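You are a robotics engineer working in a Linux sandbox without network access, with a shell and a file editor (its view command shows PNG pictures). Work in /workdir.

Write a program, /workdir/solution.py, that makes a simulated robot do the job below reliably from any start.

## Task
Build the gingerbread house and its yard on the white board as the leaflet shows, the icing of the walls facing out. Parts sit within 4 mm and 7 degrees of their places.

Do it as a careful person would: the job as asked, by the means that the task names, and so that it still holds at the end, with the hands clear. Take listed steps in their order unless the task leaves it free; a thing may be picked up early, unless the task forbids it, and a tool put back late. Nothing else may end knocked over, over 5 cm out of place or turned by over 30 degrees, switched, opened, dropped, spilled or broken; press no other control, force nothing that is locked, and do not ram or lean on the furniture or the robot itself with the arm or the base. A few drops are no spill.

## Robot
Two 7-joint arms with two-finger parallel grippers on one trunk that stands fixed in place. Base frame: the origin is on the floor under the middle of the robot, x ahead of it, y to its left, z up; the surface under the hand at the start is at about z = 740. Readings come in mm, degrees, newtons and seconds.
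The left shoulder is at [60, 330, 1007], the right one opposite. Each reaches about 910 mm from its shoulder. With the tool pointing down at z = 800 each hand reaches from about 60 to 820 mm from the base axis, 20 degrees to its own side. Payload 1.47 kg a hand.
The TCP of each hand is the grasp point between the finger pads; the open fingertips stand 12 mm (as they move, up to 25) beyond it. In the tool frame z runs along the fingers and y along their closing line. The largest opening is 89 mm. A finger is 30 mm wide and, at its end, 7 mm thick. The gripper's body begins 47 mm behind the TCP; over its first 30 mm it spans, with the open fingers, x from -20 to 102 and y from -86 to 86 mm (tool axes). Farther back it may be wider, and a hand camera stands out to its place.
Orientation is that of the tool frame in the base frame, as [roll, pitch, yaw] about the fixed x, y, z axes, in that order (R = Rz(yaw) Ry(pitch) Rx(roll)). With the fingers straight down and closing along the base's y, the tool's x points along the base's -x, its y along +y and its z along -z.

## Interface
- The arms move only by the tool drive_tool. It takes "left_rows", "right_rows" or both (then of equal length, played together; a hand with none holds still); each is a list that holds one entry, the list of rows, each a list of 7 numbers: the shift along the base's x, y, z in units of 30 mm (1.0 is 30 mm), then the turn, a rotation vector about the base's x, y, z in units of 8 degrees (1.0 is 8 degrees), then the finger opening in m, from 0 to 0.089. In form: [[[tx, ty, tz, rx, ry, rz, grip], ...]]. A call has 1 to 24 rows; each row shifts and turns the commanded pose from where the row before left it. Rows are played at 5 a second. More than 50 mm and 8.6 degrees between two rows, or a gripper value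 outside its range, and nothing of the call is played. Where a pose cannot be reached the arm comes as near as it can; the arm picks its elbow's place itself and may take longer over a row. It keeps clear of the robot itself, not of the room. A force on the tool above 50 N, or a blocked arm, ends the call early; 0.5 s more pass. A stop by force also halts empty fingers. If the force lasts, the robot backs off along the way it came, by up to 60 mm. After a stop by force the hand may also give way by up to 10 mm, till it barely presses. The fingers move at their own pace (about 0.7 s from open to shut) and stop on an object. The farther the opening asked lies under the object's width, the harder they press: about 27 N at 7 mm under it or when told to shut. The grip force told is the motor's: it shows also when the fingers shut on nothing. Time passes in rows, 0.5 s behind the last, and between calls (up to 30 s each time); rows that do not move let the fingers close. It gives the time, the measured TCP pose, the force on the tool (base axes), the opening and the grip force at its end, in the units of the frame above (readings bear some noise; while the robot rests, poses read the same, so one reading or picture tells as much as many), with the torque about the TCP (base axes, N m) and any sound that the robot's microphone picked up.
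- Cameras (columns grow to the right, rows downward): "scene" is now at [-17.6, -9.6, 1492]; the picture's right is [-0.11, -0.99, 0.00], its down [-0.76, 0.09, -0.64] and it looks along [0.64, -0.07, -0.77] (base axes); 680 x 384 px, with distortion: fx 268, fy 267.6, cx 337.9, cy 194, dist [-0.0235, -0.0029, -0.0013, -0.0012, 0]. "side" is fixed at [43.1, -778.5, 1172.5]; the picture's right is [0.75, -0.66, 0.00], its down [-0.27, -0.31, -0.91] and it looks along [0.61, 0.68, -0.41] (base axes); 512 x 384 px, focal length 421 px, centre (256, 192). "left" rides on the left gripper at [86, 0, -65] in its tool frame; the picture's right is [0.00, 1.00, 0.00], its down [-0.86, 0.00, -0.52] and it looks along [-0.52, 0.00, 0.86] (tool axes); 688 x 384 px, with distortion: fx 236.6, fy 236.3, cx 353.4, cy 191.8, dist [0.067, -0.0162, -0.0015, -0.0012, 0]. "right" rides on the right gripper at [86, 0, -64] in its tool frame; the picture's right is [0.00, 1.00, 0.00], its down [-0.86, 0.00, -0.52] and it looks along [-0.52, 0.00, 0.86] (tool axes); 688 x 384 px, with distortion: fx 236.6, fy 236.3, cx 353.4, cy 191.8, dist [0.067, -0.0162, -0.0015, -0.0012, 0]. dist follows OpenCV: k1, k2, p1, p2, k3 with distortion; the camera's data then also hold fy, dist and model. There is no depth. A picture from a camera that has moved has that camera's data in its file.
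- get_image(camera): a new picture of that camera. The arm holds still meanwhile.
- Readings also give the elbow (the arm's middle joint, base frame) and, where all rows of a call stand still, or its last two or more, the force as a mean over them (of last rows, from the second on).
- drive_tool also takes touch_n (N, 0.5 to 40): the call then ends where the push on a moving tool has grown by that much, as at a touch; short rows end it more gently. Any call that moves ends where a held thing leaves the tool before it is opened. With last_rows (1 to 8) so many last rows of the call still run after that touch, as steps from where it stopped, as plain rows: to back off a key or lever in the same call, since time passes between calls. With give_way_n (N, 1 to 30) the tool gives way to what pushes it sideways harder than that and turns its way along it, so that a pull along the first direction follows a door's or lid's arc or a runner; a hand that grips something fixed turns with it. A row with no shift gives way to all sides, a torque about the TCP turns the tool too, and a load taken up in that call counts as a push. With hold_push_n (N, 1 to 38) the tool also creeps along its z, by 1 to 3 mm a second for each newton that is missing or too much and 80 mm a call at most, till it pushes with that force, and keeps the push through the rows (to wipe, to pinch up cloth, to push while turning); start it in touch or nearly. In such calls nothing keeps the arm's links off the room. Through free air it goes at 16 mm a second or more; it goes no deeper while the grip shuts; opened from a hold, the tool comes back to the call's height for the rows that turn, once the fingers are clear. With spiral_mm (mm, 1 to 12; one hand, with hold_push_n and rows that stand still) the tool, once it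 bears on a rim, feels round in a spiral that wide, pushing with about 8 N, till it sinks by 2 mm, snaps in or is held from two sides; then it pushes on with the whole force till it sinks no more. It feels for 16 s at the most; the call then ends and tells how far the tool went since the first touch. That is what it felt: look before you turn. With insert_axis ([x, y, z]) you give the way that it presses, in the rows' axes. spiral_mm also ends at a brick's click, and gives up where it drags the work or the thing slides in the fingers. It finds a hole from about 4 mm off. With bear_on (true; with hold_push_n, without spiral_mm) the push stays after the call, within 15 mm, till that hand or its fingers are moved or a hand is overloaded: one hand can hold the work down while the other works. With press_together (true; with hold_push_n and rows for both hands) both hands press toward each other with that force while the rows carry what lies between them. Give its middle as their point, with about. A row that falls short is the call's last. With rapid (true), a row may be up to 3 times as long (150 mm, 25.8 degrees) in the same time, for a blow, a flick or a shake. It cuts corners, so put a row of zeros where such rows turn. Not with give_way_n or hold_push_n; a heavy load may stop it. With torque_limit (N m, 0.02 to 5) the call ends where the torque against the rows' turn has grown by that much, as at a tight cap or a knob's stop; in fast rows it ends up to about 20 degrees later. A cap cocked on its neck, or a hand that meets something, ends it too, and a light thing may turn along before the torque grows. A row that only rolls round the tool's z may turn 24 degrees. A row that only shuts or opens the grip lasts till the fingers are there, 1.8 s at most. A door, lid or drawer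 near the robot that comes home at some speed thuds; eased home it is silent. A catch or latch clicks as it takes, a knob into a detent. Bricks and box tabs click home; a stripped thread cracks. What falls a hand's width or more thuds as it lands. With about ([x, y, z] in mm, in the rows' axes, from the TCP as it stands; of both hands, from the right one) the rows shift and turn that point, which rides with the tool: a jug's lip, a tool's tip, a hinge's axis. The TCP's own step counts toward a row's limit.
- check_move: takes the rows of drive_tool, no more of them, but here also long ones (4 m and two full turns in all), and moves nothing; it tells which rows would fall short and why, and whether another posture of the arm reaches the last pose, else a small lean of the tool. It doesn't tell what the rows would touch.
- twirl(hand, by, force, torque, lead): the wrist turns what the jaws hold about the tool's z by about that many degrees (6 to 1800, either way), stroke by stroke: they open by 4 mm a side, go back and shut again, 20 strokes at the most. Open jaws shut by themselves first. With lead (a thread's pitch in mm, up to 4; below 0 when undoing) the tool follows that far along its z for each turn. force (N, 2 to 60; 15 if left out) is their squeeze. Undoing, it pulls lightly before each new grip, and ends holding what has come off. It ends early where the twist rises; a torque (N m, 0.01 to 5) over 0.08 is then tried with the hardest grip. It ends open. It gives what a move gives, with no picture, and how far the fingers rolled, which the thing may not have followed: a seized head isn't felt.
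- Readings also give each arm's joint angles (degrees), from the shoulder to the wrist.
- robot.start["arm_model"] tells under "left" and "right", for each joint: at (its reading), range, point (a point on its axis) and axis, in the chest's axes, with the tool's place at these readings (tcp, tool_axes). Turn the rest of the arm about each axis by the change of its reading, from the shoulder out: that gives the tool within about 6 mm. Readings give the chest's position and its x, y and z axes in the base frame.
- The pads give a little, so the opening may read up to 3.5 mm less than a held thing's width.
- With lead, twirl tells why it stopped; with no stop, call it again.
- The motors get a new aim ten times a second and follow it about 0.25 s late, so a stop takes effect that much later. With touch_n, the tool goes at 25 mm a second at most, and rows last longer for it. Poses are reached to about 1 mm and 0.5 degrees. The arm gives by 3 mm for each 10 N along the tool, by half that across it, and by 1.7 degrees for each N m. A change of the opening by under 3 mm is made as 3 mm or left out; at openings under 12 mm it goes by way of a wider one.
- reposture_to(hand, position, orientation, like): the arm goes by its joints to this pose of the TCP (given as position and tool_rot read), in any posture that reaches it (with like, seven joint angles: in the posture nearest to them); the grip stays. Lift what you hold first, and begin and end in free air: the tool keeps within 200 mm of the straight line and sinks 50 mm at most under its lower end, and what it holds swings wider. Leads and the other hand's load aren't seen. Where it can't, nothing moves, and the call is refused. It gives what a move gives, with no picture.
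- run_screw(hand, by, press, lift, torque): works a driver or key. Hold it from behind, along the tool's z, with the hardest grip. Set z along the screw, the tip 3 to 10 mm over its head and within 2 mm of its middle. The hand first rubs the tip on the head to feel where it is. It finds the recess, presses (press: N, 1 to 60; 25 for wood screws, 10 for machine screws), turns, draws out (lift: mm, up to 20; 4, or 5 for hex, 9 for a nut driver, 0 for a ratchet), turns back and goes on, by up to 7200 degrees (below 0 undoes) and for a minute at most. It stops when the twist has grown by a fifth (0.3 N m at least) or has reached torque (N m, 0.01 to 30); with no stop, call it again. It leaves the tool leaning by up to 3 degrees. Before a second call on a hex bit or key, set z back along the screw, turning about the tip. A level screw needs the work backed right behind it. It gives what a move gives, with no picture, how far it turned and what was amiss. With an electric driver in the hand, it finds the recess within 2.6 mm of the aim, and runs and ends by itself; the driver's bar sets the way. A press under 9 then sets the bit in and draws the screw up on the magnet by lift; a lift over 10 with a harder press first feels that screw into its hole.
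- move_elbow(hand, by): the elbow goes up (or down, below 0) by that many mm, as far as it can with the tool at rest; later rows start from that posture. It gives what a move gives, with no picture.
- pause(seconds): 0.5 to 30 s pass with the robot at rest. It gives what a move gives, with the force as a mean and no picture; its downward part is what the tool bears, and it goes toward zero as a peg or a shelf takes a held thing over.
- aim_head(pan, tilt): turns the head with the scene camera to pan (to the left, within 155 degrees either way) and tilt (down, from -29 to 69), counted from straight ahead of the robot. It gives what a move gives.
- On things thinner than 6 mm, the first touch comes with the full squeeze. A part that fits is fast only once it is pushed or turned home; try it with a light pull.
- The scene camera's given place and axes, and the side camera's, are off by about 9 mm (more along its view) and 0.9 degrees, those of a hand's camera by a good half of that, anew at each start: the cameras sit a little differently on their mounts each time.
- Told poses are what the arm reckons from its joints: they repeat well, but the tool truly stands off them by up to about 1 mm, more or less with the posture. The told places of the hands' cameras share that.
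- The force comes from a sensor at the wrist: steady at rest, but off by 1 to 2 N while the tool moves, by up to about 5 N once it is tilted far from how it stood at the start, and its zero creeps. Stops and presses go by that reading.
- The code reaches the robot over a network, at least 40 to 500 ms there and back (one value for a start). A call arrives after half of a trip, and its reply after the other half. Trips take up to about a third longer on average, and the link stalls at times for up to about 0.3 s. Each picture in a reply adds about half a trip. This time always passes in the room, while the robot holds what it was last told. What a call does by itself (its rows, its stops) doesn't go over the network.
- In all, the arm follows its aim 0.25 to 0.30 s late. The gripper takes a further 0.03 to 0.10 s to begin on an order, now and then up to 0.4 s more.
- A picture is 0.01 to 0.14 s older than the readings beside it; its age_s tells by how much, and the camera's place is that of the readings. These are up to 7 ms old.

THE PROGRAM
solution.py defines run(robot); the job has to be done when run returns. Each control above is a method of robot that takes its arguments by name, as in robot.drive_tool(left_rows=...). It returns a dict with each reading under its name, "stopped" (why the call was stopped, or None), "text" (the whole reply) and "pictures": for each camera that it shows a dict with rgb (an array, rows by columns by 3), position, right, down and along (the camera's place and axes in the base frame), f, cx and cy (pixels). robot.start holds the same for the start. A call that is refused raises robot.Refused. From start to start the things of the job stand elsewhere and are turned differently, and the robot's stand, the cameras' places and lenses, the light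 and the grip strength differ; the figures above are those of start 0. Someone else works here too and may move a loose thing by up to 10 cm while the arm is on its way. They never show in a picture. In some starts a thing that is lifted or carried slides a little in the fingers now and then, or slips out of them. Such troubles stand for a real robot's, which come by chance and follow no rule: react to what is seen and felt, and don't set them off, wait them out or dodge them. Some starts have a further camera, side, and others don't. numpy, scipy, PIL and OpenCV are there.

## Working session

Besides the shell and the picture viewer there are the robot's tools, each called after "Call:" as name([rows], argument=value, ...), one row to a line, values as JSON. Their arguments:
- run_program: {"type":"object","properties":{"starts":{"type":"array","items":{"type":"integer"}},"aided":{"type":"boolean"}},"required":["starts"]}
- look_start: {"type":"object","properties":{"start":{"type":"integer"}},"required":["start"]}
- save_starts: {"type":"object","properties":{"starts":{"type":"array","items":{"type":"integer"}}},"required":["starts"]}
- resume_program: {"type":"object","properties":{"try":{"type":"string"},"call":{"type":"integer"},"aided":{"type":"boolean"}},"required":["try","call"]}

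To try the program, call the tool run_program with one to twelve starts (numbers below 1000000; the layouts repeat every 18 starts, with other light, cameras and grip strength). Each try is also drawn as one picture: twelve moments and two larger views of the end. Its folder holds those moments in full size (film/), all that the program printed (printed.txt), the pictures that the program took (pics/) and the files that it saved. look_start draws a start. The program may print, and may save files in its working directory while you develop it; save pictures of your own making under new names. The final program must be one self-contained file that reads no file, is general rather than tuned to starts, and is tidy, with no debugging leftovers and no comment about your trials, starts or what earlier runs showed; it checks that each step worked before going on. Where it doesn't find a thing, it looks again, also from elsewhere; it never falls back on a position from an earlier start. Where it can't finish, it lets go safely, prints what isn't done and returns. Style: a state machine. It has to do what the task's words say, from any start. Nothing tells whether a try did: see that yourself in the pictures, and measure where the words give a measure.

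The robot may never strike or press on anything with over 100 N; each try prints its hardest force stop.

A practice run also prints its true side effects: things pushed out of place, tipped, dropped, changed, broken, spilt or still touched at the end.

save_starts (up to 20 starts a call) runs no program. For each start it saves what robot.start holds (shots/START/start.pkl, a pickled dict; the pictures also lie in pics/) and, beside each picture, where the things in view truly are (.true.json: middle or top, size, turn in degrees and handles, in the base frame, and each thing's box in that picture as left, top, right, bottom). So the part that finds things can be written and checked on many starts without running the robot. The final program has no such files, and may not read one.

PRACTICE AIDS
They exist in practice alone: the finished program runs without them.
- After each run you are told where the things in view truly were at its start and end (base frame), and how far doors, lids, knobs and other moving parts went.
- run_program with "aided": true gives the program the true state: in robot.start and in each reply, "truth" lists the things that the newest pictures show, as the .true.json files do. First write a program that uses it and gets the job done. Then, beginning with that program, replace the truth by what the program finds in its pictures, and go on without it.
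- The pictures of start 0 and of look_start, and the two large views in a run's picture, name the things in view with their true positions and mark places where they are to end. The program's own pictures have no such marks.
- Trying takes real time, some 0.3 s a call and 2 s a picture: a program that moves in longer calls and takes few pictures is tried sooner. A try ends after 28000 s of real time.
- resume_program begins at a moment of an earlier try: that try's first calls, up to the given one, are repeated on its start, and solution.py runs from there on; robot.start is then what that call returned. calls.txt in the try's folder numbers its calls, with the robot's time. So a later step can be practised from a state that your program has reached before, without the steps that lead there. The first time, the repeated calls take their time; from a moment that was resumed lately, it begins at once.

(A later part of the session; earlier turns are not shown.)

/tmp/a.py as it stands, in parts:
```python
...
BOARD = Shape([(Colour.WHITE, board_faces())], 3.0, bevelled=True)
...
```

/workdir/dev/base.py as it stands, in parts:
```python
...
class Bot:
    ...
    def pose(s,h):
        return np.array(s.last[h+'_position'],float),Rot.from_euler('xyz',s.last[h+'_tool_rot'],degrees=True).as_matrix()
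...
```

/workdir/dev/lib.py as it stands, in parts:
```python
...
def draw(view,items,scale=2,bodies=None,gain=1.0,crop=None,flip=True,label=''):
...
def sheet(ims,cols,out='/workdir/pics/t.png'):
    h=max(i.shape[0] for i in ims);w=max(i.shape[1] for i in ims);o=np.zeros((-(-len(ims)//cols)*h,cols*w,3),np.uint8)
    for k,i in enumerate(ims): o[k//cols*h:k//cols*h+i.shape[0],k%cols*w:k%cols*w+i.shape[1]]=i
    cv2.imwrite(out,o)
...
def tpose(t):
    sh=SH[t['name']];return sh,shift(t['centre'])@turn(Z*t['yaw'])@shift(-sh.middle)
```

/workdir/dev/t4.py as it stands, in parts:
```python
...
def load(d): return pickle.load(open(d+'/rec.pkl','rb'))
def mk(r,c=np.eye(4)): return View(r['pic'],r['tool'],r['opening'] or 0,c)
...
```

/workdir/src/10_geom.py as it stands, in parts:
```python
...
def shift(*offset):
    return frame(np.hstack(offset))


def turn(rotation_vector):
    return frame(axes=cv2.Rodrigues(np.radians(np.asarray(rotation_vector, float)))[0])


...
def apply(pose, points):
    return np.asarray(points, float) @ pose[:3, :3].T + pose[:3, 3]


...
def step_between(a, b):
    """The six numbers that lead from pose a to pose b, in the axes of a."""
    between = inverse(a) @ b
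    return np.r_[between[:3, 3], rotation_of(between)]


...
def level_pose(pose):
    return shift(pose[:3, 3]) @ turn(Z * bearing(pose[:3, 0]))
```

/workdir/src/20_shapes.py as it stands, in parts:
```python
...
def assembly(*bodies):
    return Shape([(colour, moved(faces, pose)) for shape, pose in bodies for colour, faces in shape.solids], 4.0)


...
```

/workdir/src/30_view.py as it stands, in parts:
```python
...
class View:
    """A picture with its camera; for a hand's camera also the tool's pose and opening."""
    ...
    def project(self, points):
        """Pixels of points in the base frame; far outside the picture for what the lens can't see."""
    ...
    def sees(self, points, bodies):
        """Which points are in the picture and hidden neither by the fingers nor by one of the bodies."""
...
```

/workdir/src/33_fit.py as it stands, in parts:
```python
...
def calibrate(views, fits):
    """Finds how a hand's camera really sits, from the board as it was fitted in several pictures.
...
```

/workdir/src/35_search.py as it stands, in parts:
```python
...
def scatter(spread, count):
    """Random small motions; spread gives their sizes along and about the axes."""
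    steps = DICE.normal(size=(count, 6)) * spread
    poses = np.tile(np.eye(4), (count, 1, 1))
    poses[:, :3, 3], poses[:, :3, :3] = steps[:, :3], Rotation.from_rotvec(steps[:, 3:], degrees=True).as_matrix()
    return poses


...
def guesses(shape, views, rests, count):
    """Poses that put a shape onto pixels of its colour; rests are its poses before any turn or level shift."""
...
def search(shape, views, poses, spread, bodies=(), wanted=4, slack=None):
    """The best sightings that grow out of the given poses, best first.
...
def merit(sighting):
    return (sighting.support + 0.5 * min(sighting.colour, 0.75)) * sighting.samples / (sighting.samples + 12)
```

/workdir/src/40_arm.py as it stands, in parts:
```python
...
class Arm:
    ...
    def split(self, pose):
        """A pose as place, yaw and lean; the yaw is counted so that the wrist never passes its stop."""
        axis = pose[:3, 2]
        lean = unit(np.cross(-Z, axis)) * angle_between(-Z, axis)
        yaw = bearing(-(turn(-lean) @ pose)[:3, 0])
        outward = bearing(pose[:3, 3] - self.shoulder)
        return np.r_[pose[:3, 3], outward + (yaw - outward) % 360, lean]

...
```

```bash
cd /workdir; cat dev/lib.py dev/t4.py dev/ex4.py dev/t11.py dev/t7.py; nproc; free -g
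```

```text
import glob,pickle,json,os,time,sys
for _f in sorted(glob.glob('/workdir/src/*.py')): exec(compile(open(_f).read(),_f,'exec'))
np.set_printoptions(suppress=True,precision=2,linewidth=170)
def picfile(p):
    p=p.replace('.png','');d=json.load(open(p+'.json'));d['rgb']=cv2.imread(p+'.png')[:,:,::-1].copy();return d
def draw(view,items,scale=2,bodies=None,gain=1.0,crop=None,flip=True,label=''):
    im=cv2.resize(np.clip(view.rgb[:,:,::-1]*gain,0,255).astype(np.uint8),None,fx=scale,fy=scale,interpolation=cv2.INTER_CUBIC);allp=[]
    for k,(sh,T) in enumerate(items):
        s=view.outline(sh,T,[b for b in (items if bodies is None else bodies) if b[1] is not T])
        uv=(view.project(apply(T,sh.edge[s]))+.5)*scale-.5;allp+=list(uv)
        for u in uv: cv2.circle(im,(int(u[0]*16),int(u[1]*16)),10,(255,255,0),-1,cv2.LINE_AA,4)
    if crop and len(allp):
        c=(np.min(allp,0)+np.max(allp,0))/2;im=cv2.getRectSubPix(im,crop,(float(round(c[0]))+.5,float(round(c[1]))+.5))
    elif crop: im=im[:crop[1],:crop[0]]
    if flip: im=im[::-1,::-1].copy()
    if label: cv2.putText(im,label,(3,14),0,.5,(0,255,255),1)
    return im
def sheet(ims,cols,out='/workdir/pics/t.png'):
    h=max(i.shape[0] for i in ims);w=max(i.shape[1] for i in ims);o=np.zeros((-(-len(ims)//cols)*h,cols*w,3),np.uint8)
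    for k,i in enumerate(ims): o[k//cols*h:k//cols*h+i.shape[0],k%cols*w:k%cols*w+i.shape[1]]=i
    cv2.imwrite(out,o)
SH={'snow board':BOARD,'door gable':GABLE,'window gable':GABLE,'gingerbread wall':WALL,'gingerbread roof':ROOF,'biscuit chimney':CHIMNEY,'biscuit fence':FENCE,'tree lower half':LOWER_TREE,'tree upper half':UPPER_TREE,'candy cane':CANE}
def tpose(t):
    sh=SH[t['name']];return sh,shift(t['centre'])@turn(Z*t['yaw'])@shift(-sh.middle)
from lib import *
from scipy.optimize import least_squares
# full bundle with lens terms, to see what needs calibrating
def load(d): return pickle.load(open(d+'/rec.pkl','rb'))
def mk(r,c=np.eye(4)): return View(r['pic'],r['tool'],r['opening'] or 0,c)
if __name__=='__main__':
  ims=[]
  for d in sorted(glob.glob('../runs/010*'))[:4]:
    R=load(d);B=tpose([t for t in R[0]['truth'] if t['name']=='snow board'][0])[1]
    for r in [r for r in R if r['tag']=='cal'][::4]:
        v=mk(r);t=time.time();f=fit(BOARD,B,[v],[8,8,12,1,1,1],reaches=(14,10,6,3,2));print(d[-2:],r['cam'],step_between(B,f.pose),round(f.support,2),int(f.samples),round(time.time()-t,2))
        ims.append(draw(v,[(BOARD,f.pose)],.9))
  sheet(ims,3)
LOG=[]
def log(*a): LOG.append(' '.join(str(x) for x in a)); open('log.txt','w').write('\n'.join(LOG))
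def view_pose(arm,target,roll,away,side,dist):
    out=direction(bearing(target-arm.shoulder))
    T=tool_pose((0,0,0),bearing(out)+180+roll,np.cross(out,Z)*away+out*side)
    T=shift(target-apply(T,(10,0,dist)))@T
    while arm.spare_reach(T)<25: T=shift(-10*out)@T
    return T
def run(robot):
    import pickle
    np.set_printoptions(suppress=True,precision=1)
    A=[Arm(robot,s) for s in('left','right')];rec=[]
    def snap(c,tag,a=None):
        r=robot.get_image(camera=c);p=r['pictures'][c]
        rec.append(dict(cam=c,tag=tag,pic=p,truth=r['truth'],tool=a.pose if a else None,opening=a.opening if a else None,joints=a.joints if a else None));return r['truth']
    for a in A[::-1]: log(a.reposture(a.home),a.joints)
    T=snap('scene','scene');B=np.array([t for t in T if t['name']=='snow board'][0]['centre'])+[0,0,9]
    for a in A:
        a.grip=89
        for k,(r,w,s) in enumerate([(0,30,0),(70,15,0),(0,12,25),(0,0,0),(0,12,-25),(-70,15,0)]):
            P=view_pose(a,B,r,w,s,140);a.grip=89 if k<4 else 20
            ok=a.move(P);log(a.side,ok,a.stopped,P[:3,3],step_between(P,a.pose),a.joints,a.roll(P),a.spare_reach(P));snap(a.side,'cal',a)
        a.grip=20
        for k,(x,y,r) in enumerate([(-100,30,0),(40,330,40),(40,330,-40),(-60,400,0),(130,400,0)]):
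            P=view_pose(a,np.array([B[0]+x,B[1]+y*a.sign,750]),r,20,0,210)
            ok=a.move(P);log(a.side,ok,a.stopped,P[:3,3],step_between(P,a.pose),a.joints,a.roll(P),a.spare_reach(P));snap(a.side,'survey',a)
        a.move(a.home)
    pickle.dump(rec,open('rec.pkl','wb'))
from t4 import *
CAL={};ims=[]
for d in sorted(glob.glob('../runs/010*'))+['../runs/009_start51']:
    R=load(d);B=tpose([t for t in R[0]['truth'] if t['name']=='snow board'][0])[1];v=mk(R[0]);t=time.time()
    P=guesses(BOARD,[v],[shift(0,0,758)],60000);P=P[(P[:,1,0]<-.6)&(np.abs(P[:,1,3])<400)]
    S=search(BOARD,[v],P,(12,12,0,0,0,4),slack=(10,10,10,1,1,3));print(d[-2:],len(P),round(time.time()-t,1),step_between(B,S[0].pose),[(round(s.support,2),round(float(s.colour),2)) for s in S])
    B0=level_pose(S[0].pose);B0[2,3]=758
    for h in('left','right'):
        rs=[r for r in R if r['tag']=='cal' and r['cam']==h];V=[mk(r) for r in rs];t=time.time()
        F=[fit(BOARD,search(BOARD,[v],B0@scatter((14,14,10,0,0,2.5),2500),(9,9,9,.3,.3,2),wanted=2)[0].pose,[v],(5,5,5,2,2,2)) for v in V]
        C,Bd,m=calibrate(V,F);W=[]
        for v,f in zip(V,F):
            P=apply(f.pose,BOARD.skin[BOARD.skin_normal[:,2]>.99]);u=v.project(P[v.sees(P,[])]).round().astype(int);W.append(np.median(v.rgb[u[:,1],u[:,0]],0))
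        CAL[d,h]=(C,Bd,np.mean(W,0));print('   ',h[0],round(time.time()-t,1),step_between(B,Bd)[[0,1,2,5]],m.round(1),round(min(f.support for f in F),2))
pickle.dump(CAL,open('cal.pkl','wb'))
from t4 import *
CAL={}
for d in sorted(glob.glob('../runs/010*'))+['../runs/009_start51']:
    R=load(d);B=tpose([t for t in R[0]['truth'] if t['name']=='snow board'][0])[1]
    for h in('left','right'):
        rs=[r for r in R if r['tag']=='cal' and r['cam']==h];V=[mk(r) for r in rs];F=[fit(BOARD,B,[v],[8,8,12,1,1,1],reaches=(14,10,6,3,2)) for v in V]
        g=[i for i in range(6) if F[i].support>.8];C,Bd,m=calibrate([V[i] for i in g],[F[i] for i in g])
        V=[mk(r,C) for r in rs];F=[fit(BOARD,Bd,[v],[3,3,3,1,1,1]) for v in V];C,Bd,m=calibrate(V,F)
        W=[]
        for v,f in zip(V,F):
            P=apply(f.pose,BOARD.skin[BOARD.skin_normal[:,2]>.99]);u=v.project(P[v.sees(P,[])]).round().astype(int);c=v.rgb[u[:,1],u[:,0]];W.append(np.median(c,0))
        W=np.array(W);CAL[d,h]=(C,Bd,W.mean(0));print(d[-2:],h[0],step_between(B,Bd)[[0,1,2,5]],m.max().round(1),'G',W[:,1].round(),'R/G',W[:,0]/W[:,1],'B/G',W[:,2]/W[:,1])
pickle.dump(CAL,open('cal.pkl','wb'))
2
               total        used        free      shared  buff/cache   available
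Mem:               3           0           3           0           0           3
Swap:              0           0           0
```

View /workdir/start0/pics/000_scene.png

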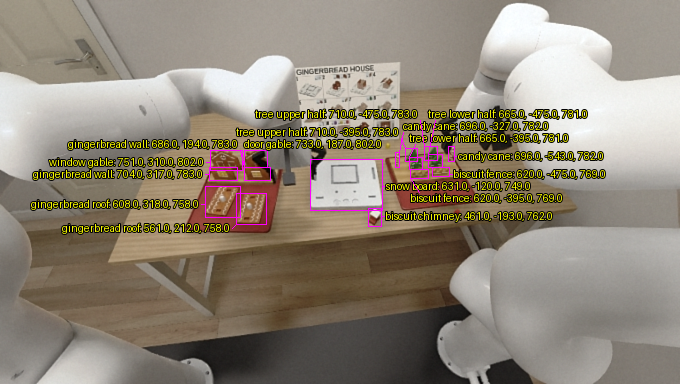

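```bash
cd /workdir/dev; cat > t12.py <<'E'
from t4 import *
CAL=pickle.load(open('cal.pkl','rb'))
d='../runs/010_start39';R=load(d)
ims=[draw(mk(R[0]),[],1,flip=False)]
for r in R:
    if r['tag']=='survey': ims.append(draw(mk(r),[],1,label=r['cam']))
sheet([cv2.resize(i,None,fx=.85,fy=.85,interpolation=cv2.INTER_AREA) for i in ims],3)
for t in R[0]['truth']: print(t)
E
python t12.py; python - <<'E'
import pickle,glob
for f in sorted(glob.glob('/workdir/shots/*/start.pkl'),key=lambda s:int(s.split('/')[-2])):
    s=pickle.load(open(f,'rb'));print(f.split('/')[-2],list(s['pictures']),end='; ')
print(s.keys())
E
```

```text
{'name': 'snow board', 'centre': [703.0, 2.0, 749.0], 'size': [246.0, 226.0, 18.0], 'yaw': -92.0, 'tilt': 0, 'foot_top_z': [740.0, 758.0]}
{'name': 'window gable', 'centre': [788.0, 410.0, 802.0], 'size': [100.0, 7.0, 107.0], 'yaw': -97.0, 'tilt': 0, 'foot_top_z': [749.0, 856.0]}
{'name': 'door gable', 'centre': [772.0, 287.0, 802.0], 'size': [100.0, 7.0, 107.0], 'yaw': -97.0, 'tilt': 0, 'foot_top_z': [749.0, 856.0]}
{'name': 'gingerbread wall', 'centre': [740.0, 416.0, 783.0], 'size': [80.0, 7.0, 68.0], 'yaw': -97.0, 'tilt': 0, 'foot_top_z': [749.0, 817.0]}
{'name': 'gingerbread roof', 'centre': [643.0, 455.0, 758.0], 'size': [77.0, 124.0, 26.0], 'yaw': 88.0, 'tilt': 0, 'foot_top_z': [745.0, 771.0]}
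{'name': 'tree lower half', 'centre': [715.0, -245.0, 781.0], 'size': [54.0, 7.0, 64.0], 'yaw': -90.0, 'tilt': 0, 'foot_top_z': [749.0, 813.0]}
{'name': 'tree upper half', 'centre': [760.0, -245.0, 783.0], 'size': [54.0, 7.0, 68.0], 'yaw': -90.0, 'tilt': 0, 'foot_top_z': [749.0, 816.0]}
{'name': 'biscuit fence', 'centre': [670.0, -245.0, 769.0], 'size': [60.0, 7.0, 41.0], 'yaw': -90.0, 'tilt': 0, 'foot_top_z': [749.0, 790.0]}
{'name': 'candy cane', 'centre': [746.0, -177.0, 782.0], 'size': [30.0, 8.0, 72.0], 'yaw': 0.0, 'tilt': 2, 'foot_top_z': [745.0, 818.0]}
{'name': 'gingerbread wall', 'centre': [724.0, 293.0, 783.0], 'size': [80.0, 7.0, 68.0], 'yaw': -97.0, 'tilt': 0, 'foot_top_z': [749.0, 817.0]}
{'name': 'gingerbread roof', 'centre': [632.0, 315.0, 758.0], 'size': [77.0, 124.0, 26.0], 'yaw': -84.0, 'tilt': 0, 'foot_top_z': [745.0, 771.0]}
{'name': 'tree lower half', 'centre': [715.0, -325.0, 781.0], 'size': [54.0, 7.0, 64.0], 'yaw': -90.0, 'tilt': 0, 'foot_top_z': [749.0, 813.0]}
{'name': 'tree upper half', 'centre': [760.0, -325.0, 783.0], 'size': [54.0, 7.0, 68.0], 'yaw': -90.0, 'tilt': 0, 'foot_top_z': [749.0, 816.0]}
{'name': 'biscuit fence', 'centre': [670.0, -325.0, 769.0], 'size': [60.0, 7.0, 41.0], 'yaw': -90.0, 'tilt': 0, 'foot_top_z': [749.0, 790.0]}
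{'name': 'candy cane', 'centre': [746.0, -393.0, 782.0], 'size': [30.0, 8.0, 72.0], 'yaw': 0.0, 'tilt': 2, 'foot_top_z': [745.0, 818.0]}
{'name': 'biscuit chimney', 'centre': [733.0, -520.0, 762.0], 'size': [34.0, 27.0, 45.0], 'yaw': 53.0, 'tilt': 0, 'foot_top_z': [740.0, 785.0]}
0 ['scene', 'right', 'left', 'side']; 1 ['scene', 'right', 'left', 'side']; 2 ['scene', 'right', 'left', 'side']; 3 ['scene', 'right', 'left', 'side']; 4 ['scene', 'right', 'left', 'side']; 5 ['scene', 'right', 'left', 'side']; 6 ['scene', 'right', 'left', 'side']; 7 ['scene', 'right', 'left', 'side']; 8 ['scene', 'right', 'left', 'side']; 9 ['scene', 'right', 'left', 'side']; 10 ['scene', 'right', 'left', 'side']; 11 ['scene', 'right', 'left', 'side']; 12 ['scene', 'right', 'left', 'side']; 13 ['scene', 'right', 'left', 'side']; 14 ['scene', 'right', 'left', 'side']; 15 ['scene', 'right', 'left', 'side']; 16 ['scene', 'right', 'left', 'side']; 17 ['scene', 'right', 'left', 'side']; dict_keys(['stopped', 'text', 'time', 'left_position', 'left_tool_rot', 'left_ft_force', 'left_wrist_torque', 'left_opening', 'left_gripper_force', 'left_joint angles', 'left_elbow', 'right_position', 'right_tool_rot', 'right_ft_force', 'right_wrist_torque', 'right_opening', 'right_gripper_force', 'right_joint angles', 'right_elbow', 'chest position', 'chest axes', 'head pan, tilt', 'pictures', 'arm_model'])
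```

View /workdir/pics/t.png

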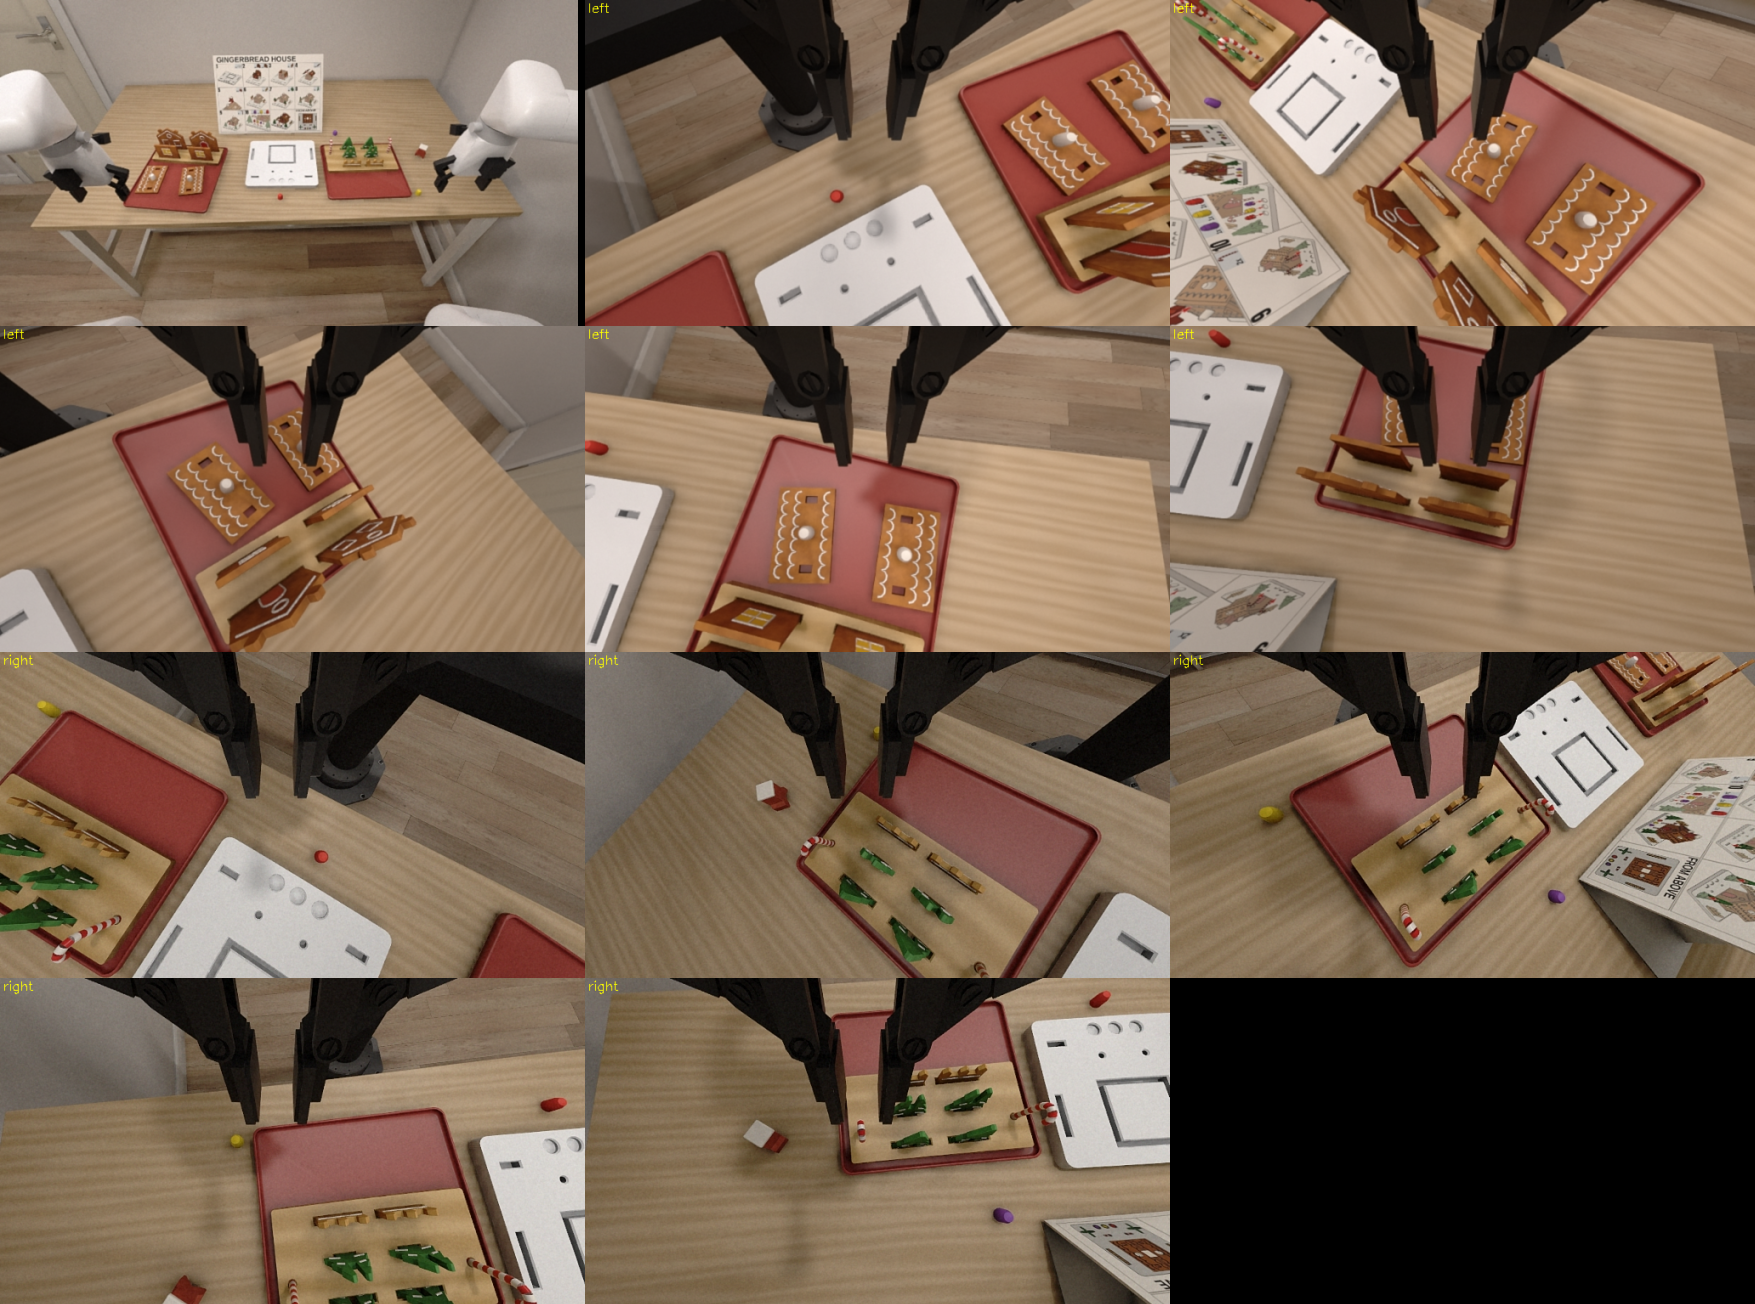

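```bash
cd /workdir/dev; python t7.py | cut -c1-60; cat > t13.py <<'E'
from t4 import *
CAL=pickle.load(open('cal.pkl','rb'))
def mkc(d,r):
    if r['cam']=='scene': 
        v=mk(r);B=tpose([t for t in r['truth'] if t['name']=='snow board'][0])[1]
        P=apply(B,BOARD.skin[BOARD.skin_normal[:,2]>.99]);u=v.project(P).round().astype(int)
        return View(r['pic'],white=np.median(v.rgb[u[:,1],u[:,0]],0))
    C,B,W=CAL[d,r['cam']];return View(r['pic'],r['tool'],r['opening'],C,W)
PAL=np.array([(0,128,255),(150,230,255),(0,200,0),(255,255,255),(255,0,255),(0,60,160),(0,0,255),(0,255,255),(255,0,100),(90,70,120),(0,0,0)])
def lk(v):
    L=v.likeness;o=(PAL[L.argmax(2)]*L.max(2)[...,None]).astype(np.uint8);return o
if __name__=='__main__':
  ims=[]
  for d in sorted(glob.glob('../runs/010*'))[:4]:
    R=load(d);S=[r for r in R if r['tag']=='survey']
    for r in (R[0],S[1],S[7]):
        v=mkc(d,r);ims.append(np.vstack([draw(v,[],1,flip=False),lk(v)]))
  sheet([cv2.resize(i,None,fx=.7,fy=.7,interpolation=cv2.INTER_AREA) for i in ims],4)
E
python t13.py
```

```text
36 l [-0.23  0.92  0.46  0.22] 1.5 G [208. 204. 197. 192. 20
36 r [-0.04 -0.21  0.08  0.11] 1.2 G [223. 187. 202. 165. 17
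37 l [-1.63  1.91  0.64  0.19] 2.2 G [177. 197. 191. 186. 20
37 r [ 0.04 -0.18 -0.57  0.17] 2.1 G [225. 191. 205. 182. 17
39 l [-0.05 -0.89  0.44  0.32] 1.4 G [202. 196. 215. 174. 22
39 r [-0.66  0.31 -0.74  0.34] 1.2 G [211. 193. 203. 180. 19
42 l [-0.27 -0.63 -0.48  0.01] 2.5 G [197. 191. 189. 197. 20
42 r [ 0.21 -0.17  0.03  0.09] 1.6 G [192. 188. 191. 185. 18
43 l [ 1.   -0.82  0.15  0.33] 2.1 G [209. 191. 202. 199. 21
43 r [ 1.05  0.42 -1.2   0.3 ] 1.3 G [198. 194. 196. 171. 17
45 l [ 1.52 -0.41  0.01  0.09] 2.1 G [198. 210. 203. 198. 21
45 r [-1.1  -0.58 -0.84  0.16] 1.4 G [249. 211. 230. 201. 22
46 l [ 1.73  0.83 15.29  0.65] 20.5 G [183. 157. 190. 156. 1
46 r [ 0.63 -0.29 -0.23 -0.08] 1.6 G [198. 202. 194. 181. 19
48 l [-0.41 -1.39  0.13  0.24] 1.9 G [229. 203. 214. 188. 23
48 r [-0.11  0.29 -0.77  0.33] 1.6 G [220. 213. 196. 188. 19
49 l [-0.62 -0.94  0.83 -0.13] 1.8 G [212. 224. 222. 213. 22
49 r [ 0.16 -0.23 -0.57 -0.15] 1.1 G [208. 197. 201. 177. 17
51 l [-0.1  -1.27  0.53 -0.31] 2.4 G [220. 211. 234. 193. 22
51 r [-0.52 -0.07  0.55 -0.08] 2.8 G [193. 184. 175. 156. 16
```

View /workdir/pics/t.png

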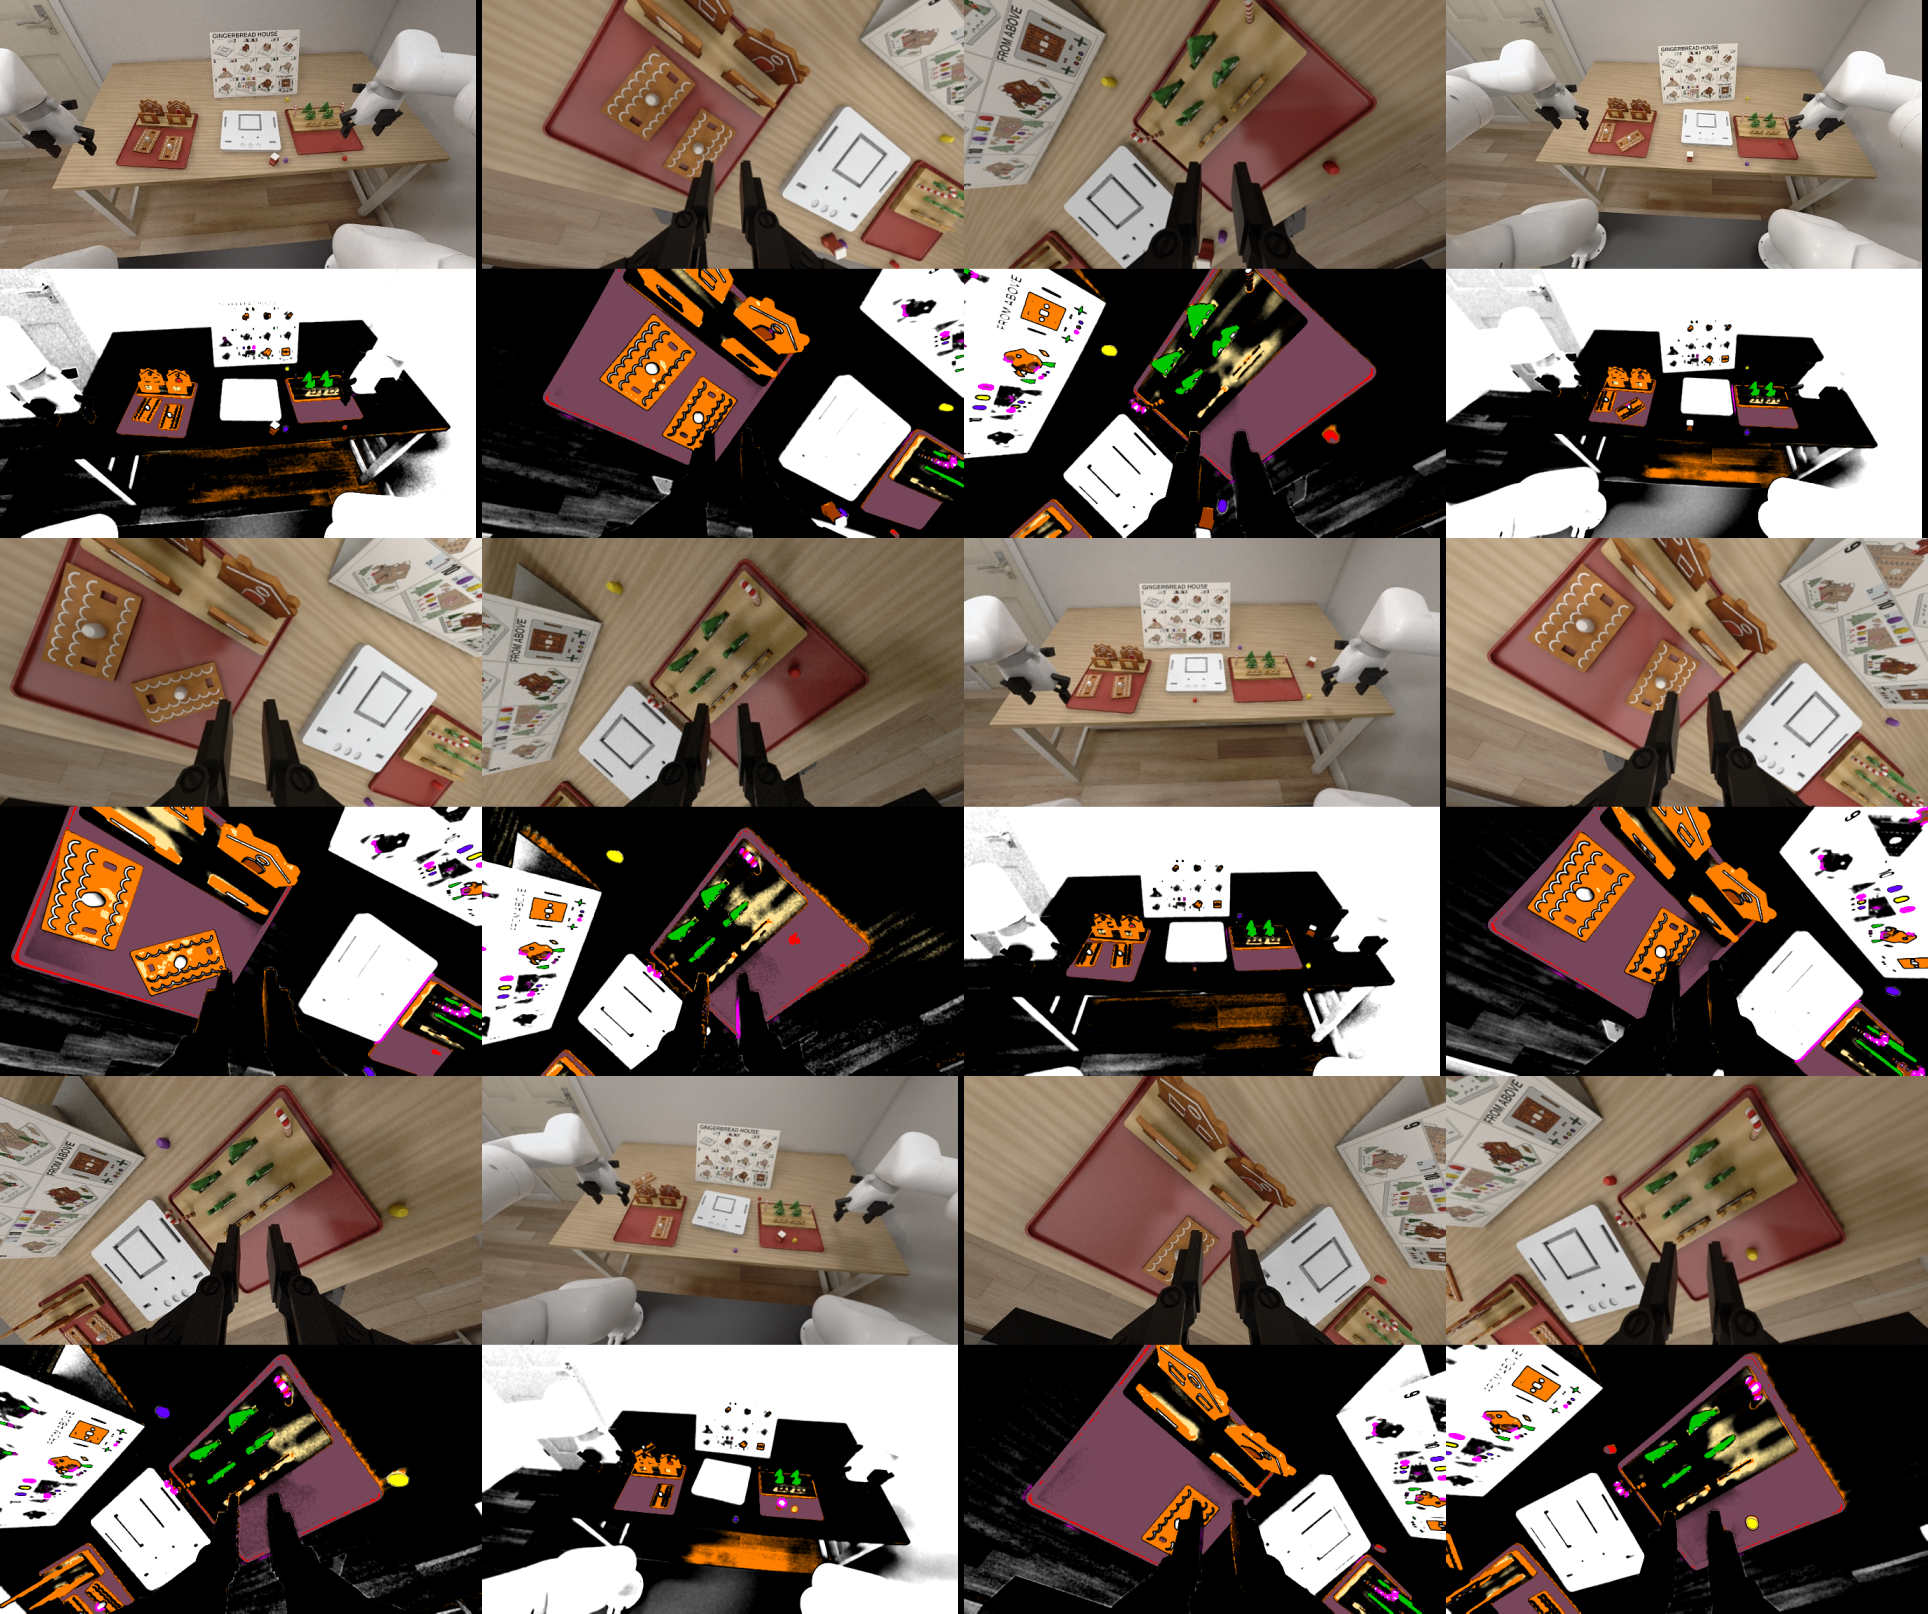

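```bash
cd /workdir/dev; cat > t11.py <<'E'
from t4 import *
CAL={}
for d in sorted(glob.glob('../runs/010*'))+['../runs/009_start51']:
    R=load(d);B=tpose([t for t in R[0]['truth'] if t['name']=='snow board'][0])[1];v=mk(R[0]);t=time.time()
    P=guesses(BOARD,[v],[shift(0,0,758)],60000);P=P[(P[:,1,0]<-.6)&(np.abs(P[:,1,3])<400)]
    S=search(BOARD,[v],P,(12,12,0,0,0,4),slack=(10,10,10,1,1,3))
    B0=level_pose(S[0].pose);B0[2,3]=758
    for h in('left','right'):
        rs=[r for r in R if r['tag']=='cal' and r['cam']==h];V=[mk(r) for r in rs];t=time.time()
        F=[fit(BOARD,search(BOARD,[v],B0@scatter((14,14,10,0,0,2.5),2500),(9,9,9,.3,.3,2),wanted=2)[0].pose,[v],(5,5,5,2,2,2)) for v in V]
        g=[i for i in range(6) if F[i].support>.8];C,Bd,m=calibrate([V[i] for i in g],[F[i] for i in g])
        V=[mk(r,C) for r in rs];F=[fit(BOARD,Bd,[v],[3,3,3,1,1,1]) for v in V];C,Bd,m=calibrate(V,F);W=[]
        for v,f in zip(V,F):
            P=apply(f.pose,BOARD.skin[BOARD.skin_normal[:,2]>.99]);u=v.project(P[v.sees(P,[])]).round().astype(int);W.append(np.median(v.rgb[u[:,1],u[:,0]],0))
        CAL[d,h]=(C,Bd,np.mean(W,0));print(d[-2:],h[0],len(g),step_between(B,Bd)[[0,1,2,5]],m.max().round(1),round(min(f.support for f in F),2),end=' | ')
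    print()
pickle.dump(CAL,open('cal.pkl','wb'))
E
python t11.py
cat > t14.py <<'E'
from t13 import *
FULL={r:assembly(*RACKED[r],(r,np.eye(4))) for r in RACKED}
def truth_rack(T,rack):
    n='gingerbread wall' if rack is HOUSE_RACK else 'tree lower half';w=[t for t in T if t['name']==n]
    c=np.mean([t['centre'] for t in w],0);P=shift(c[0],c[1],RACK_TOP)@turn(Z*w[0]['yaw']);return P@shift(0,24 if rack is HOUSE_RACK else 0,0)
if __name__=='__main__':
  ims=[]
  for d in sorted(glob.glob('../runs/010*'))+['../runs/009_start51']:
    R=load(d);v=mkc(d,R[0]);T=R[0]['truth']
    for rack,h in((HOUSE_RACK,'left'),(YARD_RACK,'right')):
        t=time.time();P=guesses(FULL[rack],[v],[shift(0,0,RACK_TOP)],40000);P=P[P[:,1,0]<-.5]
        S=search(FULL[rack],[v],P,(10,10,0,0,0,4),slack=(10,10,10,1,1,3));G=truth_rack(T,rack)
        V=[mkc(d,r) for r in R if r['tag']=='survey' and r['cam']==h][1:3];P0=level_pose(S[0].pose);P0[2,3]=RACK_TOP
        S2=search(FULL[rack],V,P0@scatter((14,14,0,0,0,4),2500),(6,6,0,0,0,2),slack=(3,3,2,.3,.3,1),wanted=2)
        print(d[-2:],h[0],round(time.time()-t,1),step_between(G,S[0].pose)[[0,1,2,5]].round(),[round(merit(s),2) for s in S],step_between(G,S2[0].pose)[[0,1,2,5]],[(round(s.support,2),round(float(s.colour),2)) for s in S2])
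        if len(ims)<4: ims.append(draw(V[0],[(s,S2[0].pose@p) for s,p in RACKED[rack]]+[(rack,S2[0].pose)],3,crop=(900,700)))
  sheet(ims,2)
E
python t14.py
```

```text
36 l 6 [-0.23  0.92  0.46  0.22] 1.5 0.91 | 36 r 6 [-0.04 -0.21  0.08  0.11] 1.2 0.91 | 
37 l 6 [-1.63  1.91  0.64  0.19] 2.2 0.89 | 37 r 6 [ 0.04 -0.18 -0.57  0.17] 2.1 0.9 | 
39 l 6 [-0.05 -0.89  0.44  0.32] 1.4 0.91 | 39 r 6 [-0.66  0.31 -0.74  0.34] 1.2 0.9 | 
42 l 5 [-0.27 -0.63 -0.48  0.01] 2.5 0.91 | 42 r 6 [ 0.21 -0.17  0.03  0.09] 1.6 0.89 | 
43 l 6 [ 1.   -0.82  0.15  0.33] 2.1 0.9 | 43 r 6 [ 1.05  0.42 -1.2   0.3 ] 1.3 0.89 | 
45 l 6 [ 1.52 -0.41  0.01  0.09] 2.1 0.92 | 45 r 6 [-1.1  -0.58 -0.84  0.16] 1.4 0.89 | 
46 l 6 [-0.14 -1.09  0.64 -0.01] 3.1 0.91 | 46 r 6 [ 0.63 -0.29 -0.23 -0.08] 1.6 0.88 | 
48 l 6 [-0.41 -1.39  0.13  0.24] 1.9 0.9 | 48 r 6 [-0.11  0.29 -0.77  0.33] 1.6 0.9 | 
49 l 6 [-0.62 -0.94  0.83 -0.13] 1.8 0.91 | 49 r 6 [ 0.16 -0.23 -0.57 -0.15] 1.1 0.89 | 
51 l 6 [-0.1  -1.27  0.53 -0.31] 2.4 0.9 | 51 r 5 [-0.52 -0.07  0.56 -0.08] 2.8 0.9 | 
36 l 1.2 [ 4. 18. 14. -0.] [np.float64(1.03), np.float64(1.02), np.float64(1.02), np.float64(1.02)] [ 0.47  0.26 -0.03 -0.39] [(0.76, 0.49)]
36 r 1.1 [15. 12. 16. -1.] [np.float64(0.8), np.float64(0.8), np.float64(0.8), np.float64(0.8)] [-0.33 -0.42 -0.24 -0.04] [(0.75, 0.3)]
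37 l 1.1 [-5. 13.  0. -1.] [np.float64(1.02), np.float64(1.02), np.float64(0.51)] [-1.22  0.92  0.58 -0.52] [(0.77, 0.47)]
37 r 1.1 [-5.  8. -7. -1.] [np.float64(0.82), np.float64(0.82), np.float64(0.82), np.float64(0.82)] [-0.06 -0.07 -1.38 -0.12] [(0.76, 0.28)]
39 l 1.2 [19. -5. -2. -1.] [np.float64(0.97), np.float64(0.64), np.float64(0.62), np.float64(0.49)] [ 0.2  -1.44  0.46 -0.44] [(0.77, 0.45)]
39 r 1.1 [ 16. -12.   2.  -1.] [np.float64(0.82), np.float64(0.82), np.float64(0.52), np.float64(0.5)] [-0.83  0.61 -1.58  0.05] [(0.77, 0.22)]
42 l 1.1 [-4.  4. -1.  0.] [np.float64(0.97), np.float64(0.97), np.float64(0.49), np.float64(0.49)] [-0.59 -0.91 -0.66  0.35] [(0.81, 0.35)]
42 r 1.2 [-4. -5.  0. -1.] [np.float64(0.77), np.float64(0.77), np.float64(0.45), np.float64(0.45)] [ 0.    0.42 -0.56 -0.  ] [(0.75, 0.28)]
43 l 1.2 [ 10. -13.  -3.   0.] [np.float64(0.98), np.float64(0.98), np.float64(0.98), np.float64(0.98)] [-0.35 -2.29 -0.34  0.31] [(0.74, 0.55)]
43 r 1.1 [14. -5. -1. -0.] [np.float64(0.82), np.float64(0.09), np.float64(0.0), np.float64(0.0)] [ 0.35 -0.17 -1.76 -0.07] [(0.76, 0.29)]
45 l 1.5 [ 9. -8. -8. -1.] [np.float64(1.02), np.float64(1.02), np.float64(1.02), np.float64(1.02)] [ 1.7   0.12 -0.42 -0.16] [(0.82, 0.47), (0.47, 0.36)]
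45 r 1.3 [  6. -11.  -6.  -1.] [np.float64(0.76), np.float64(0.76), np.float64(0.76), np.float64(0.52)] [-1.07  0.18 -1.16 -0.02] [(0.7, 0.29)]
46 l 1.3 [11.  5. -1.  1.] [np.float64(1.02), np.float64(0.56), np.float64(0.56), np.float64(0.52)] [ 0.35 -2.3   0.52 -0.05] [(0.78, 0.53), (0.29, 0.29)]
46 r 1.1 [14.  2. 11. -0.] [np.float64(0.83), np.float64(0.83), np.float64(0.83), np.float64(0.83)] [ 0.4   0.2  -0.5  -0.16] [(0.71, 0.24)]
48 l 1.3 [-11. -13.  -0.   1.] [np.float64(0.88), np.float64(0.87), np.float64(0.87), np.float64(0.5)] [ 0.05 -1.35 -0.62  0.19] [(0.72, 0.51)]
48 r 1.4 [-18.   8.   2.   1.] [np.float64(0.75), np.float64(0.51), np.float64(0.5), np.float64(0.44)] [-0.25  0.27 -1.38  0.03] [(0.75, 0.29), (0.28, 0.1)]
49 l 1.3 [ 3.  0. -0. -0.] [np.float64(0.96), np.float64(0.96), np.float64(0.65), np.float64(0.57)] [ 0.33 -1.23  0.68 -0.69] [(0.77, 0.55)]
49 r 1.2 [0. 8. 3. 0.] [np.float64(0.86), np.float64(0.86), np.float64(0.86), np.float64(0.86)] [ 0.09  0.3  -1.09 -0.13] [(0.76, 0.22)]
51 l 1.2 [ 3. 16. -7.  1.] [np.float64(0.9), np.float64(0.9), np.float64(0.9), np.float64(0.9)] [ 0.33 -0.96  0.01 -0.49] [(0.79, 0.55)]
51 r 1.3 [16. -3. 15.  0.] [np.float64(0.75), np.float64(0.75), np.float64(0.75), np.float64(0.75)] [ 0.17  0.28 -0.13  0.21] [(0.71, 0.28)]
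```

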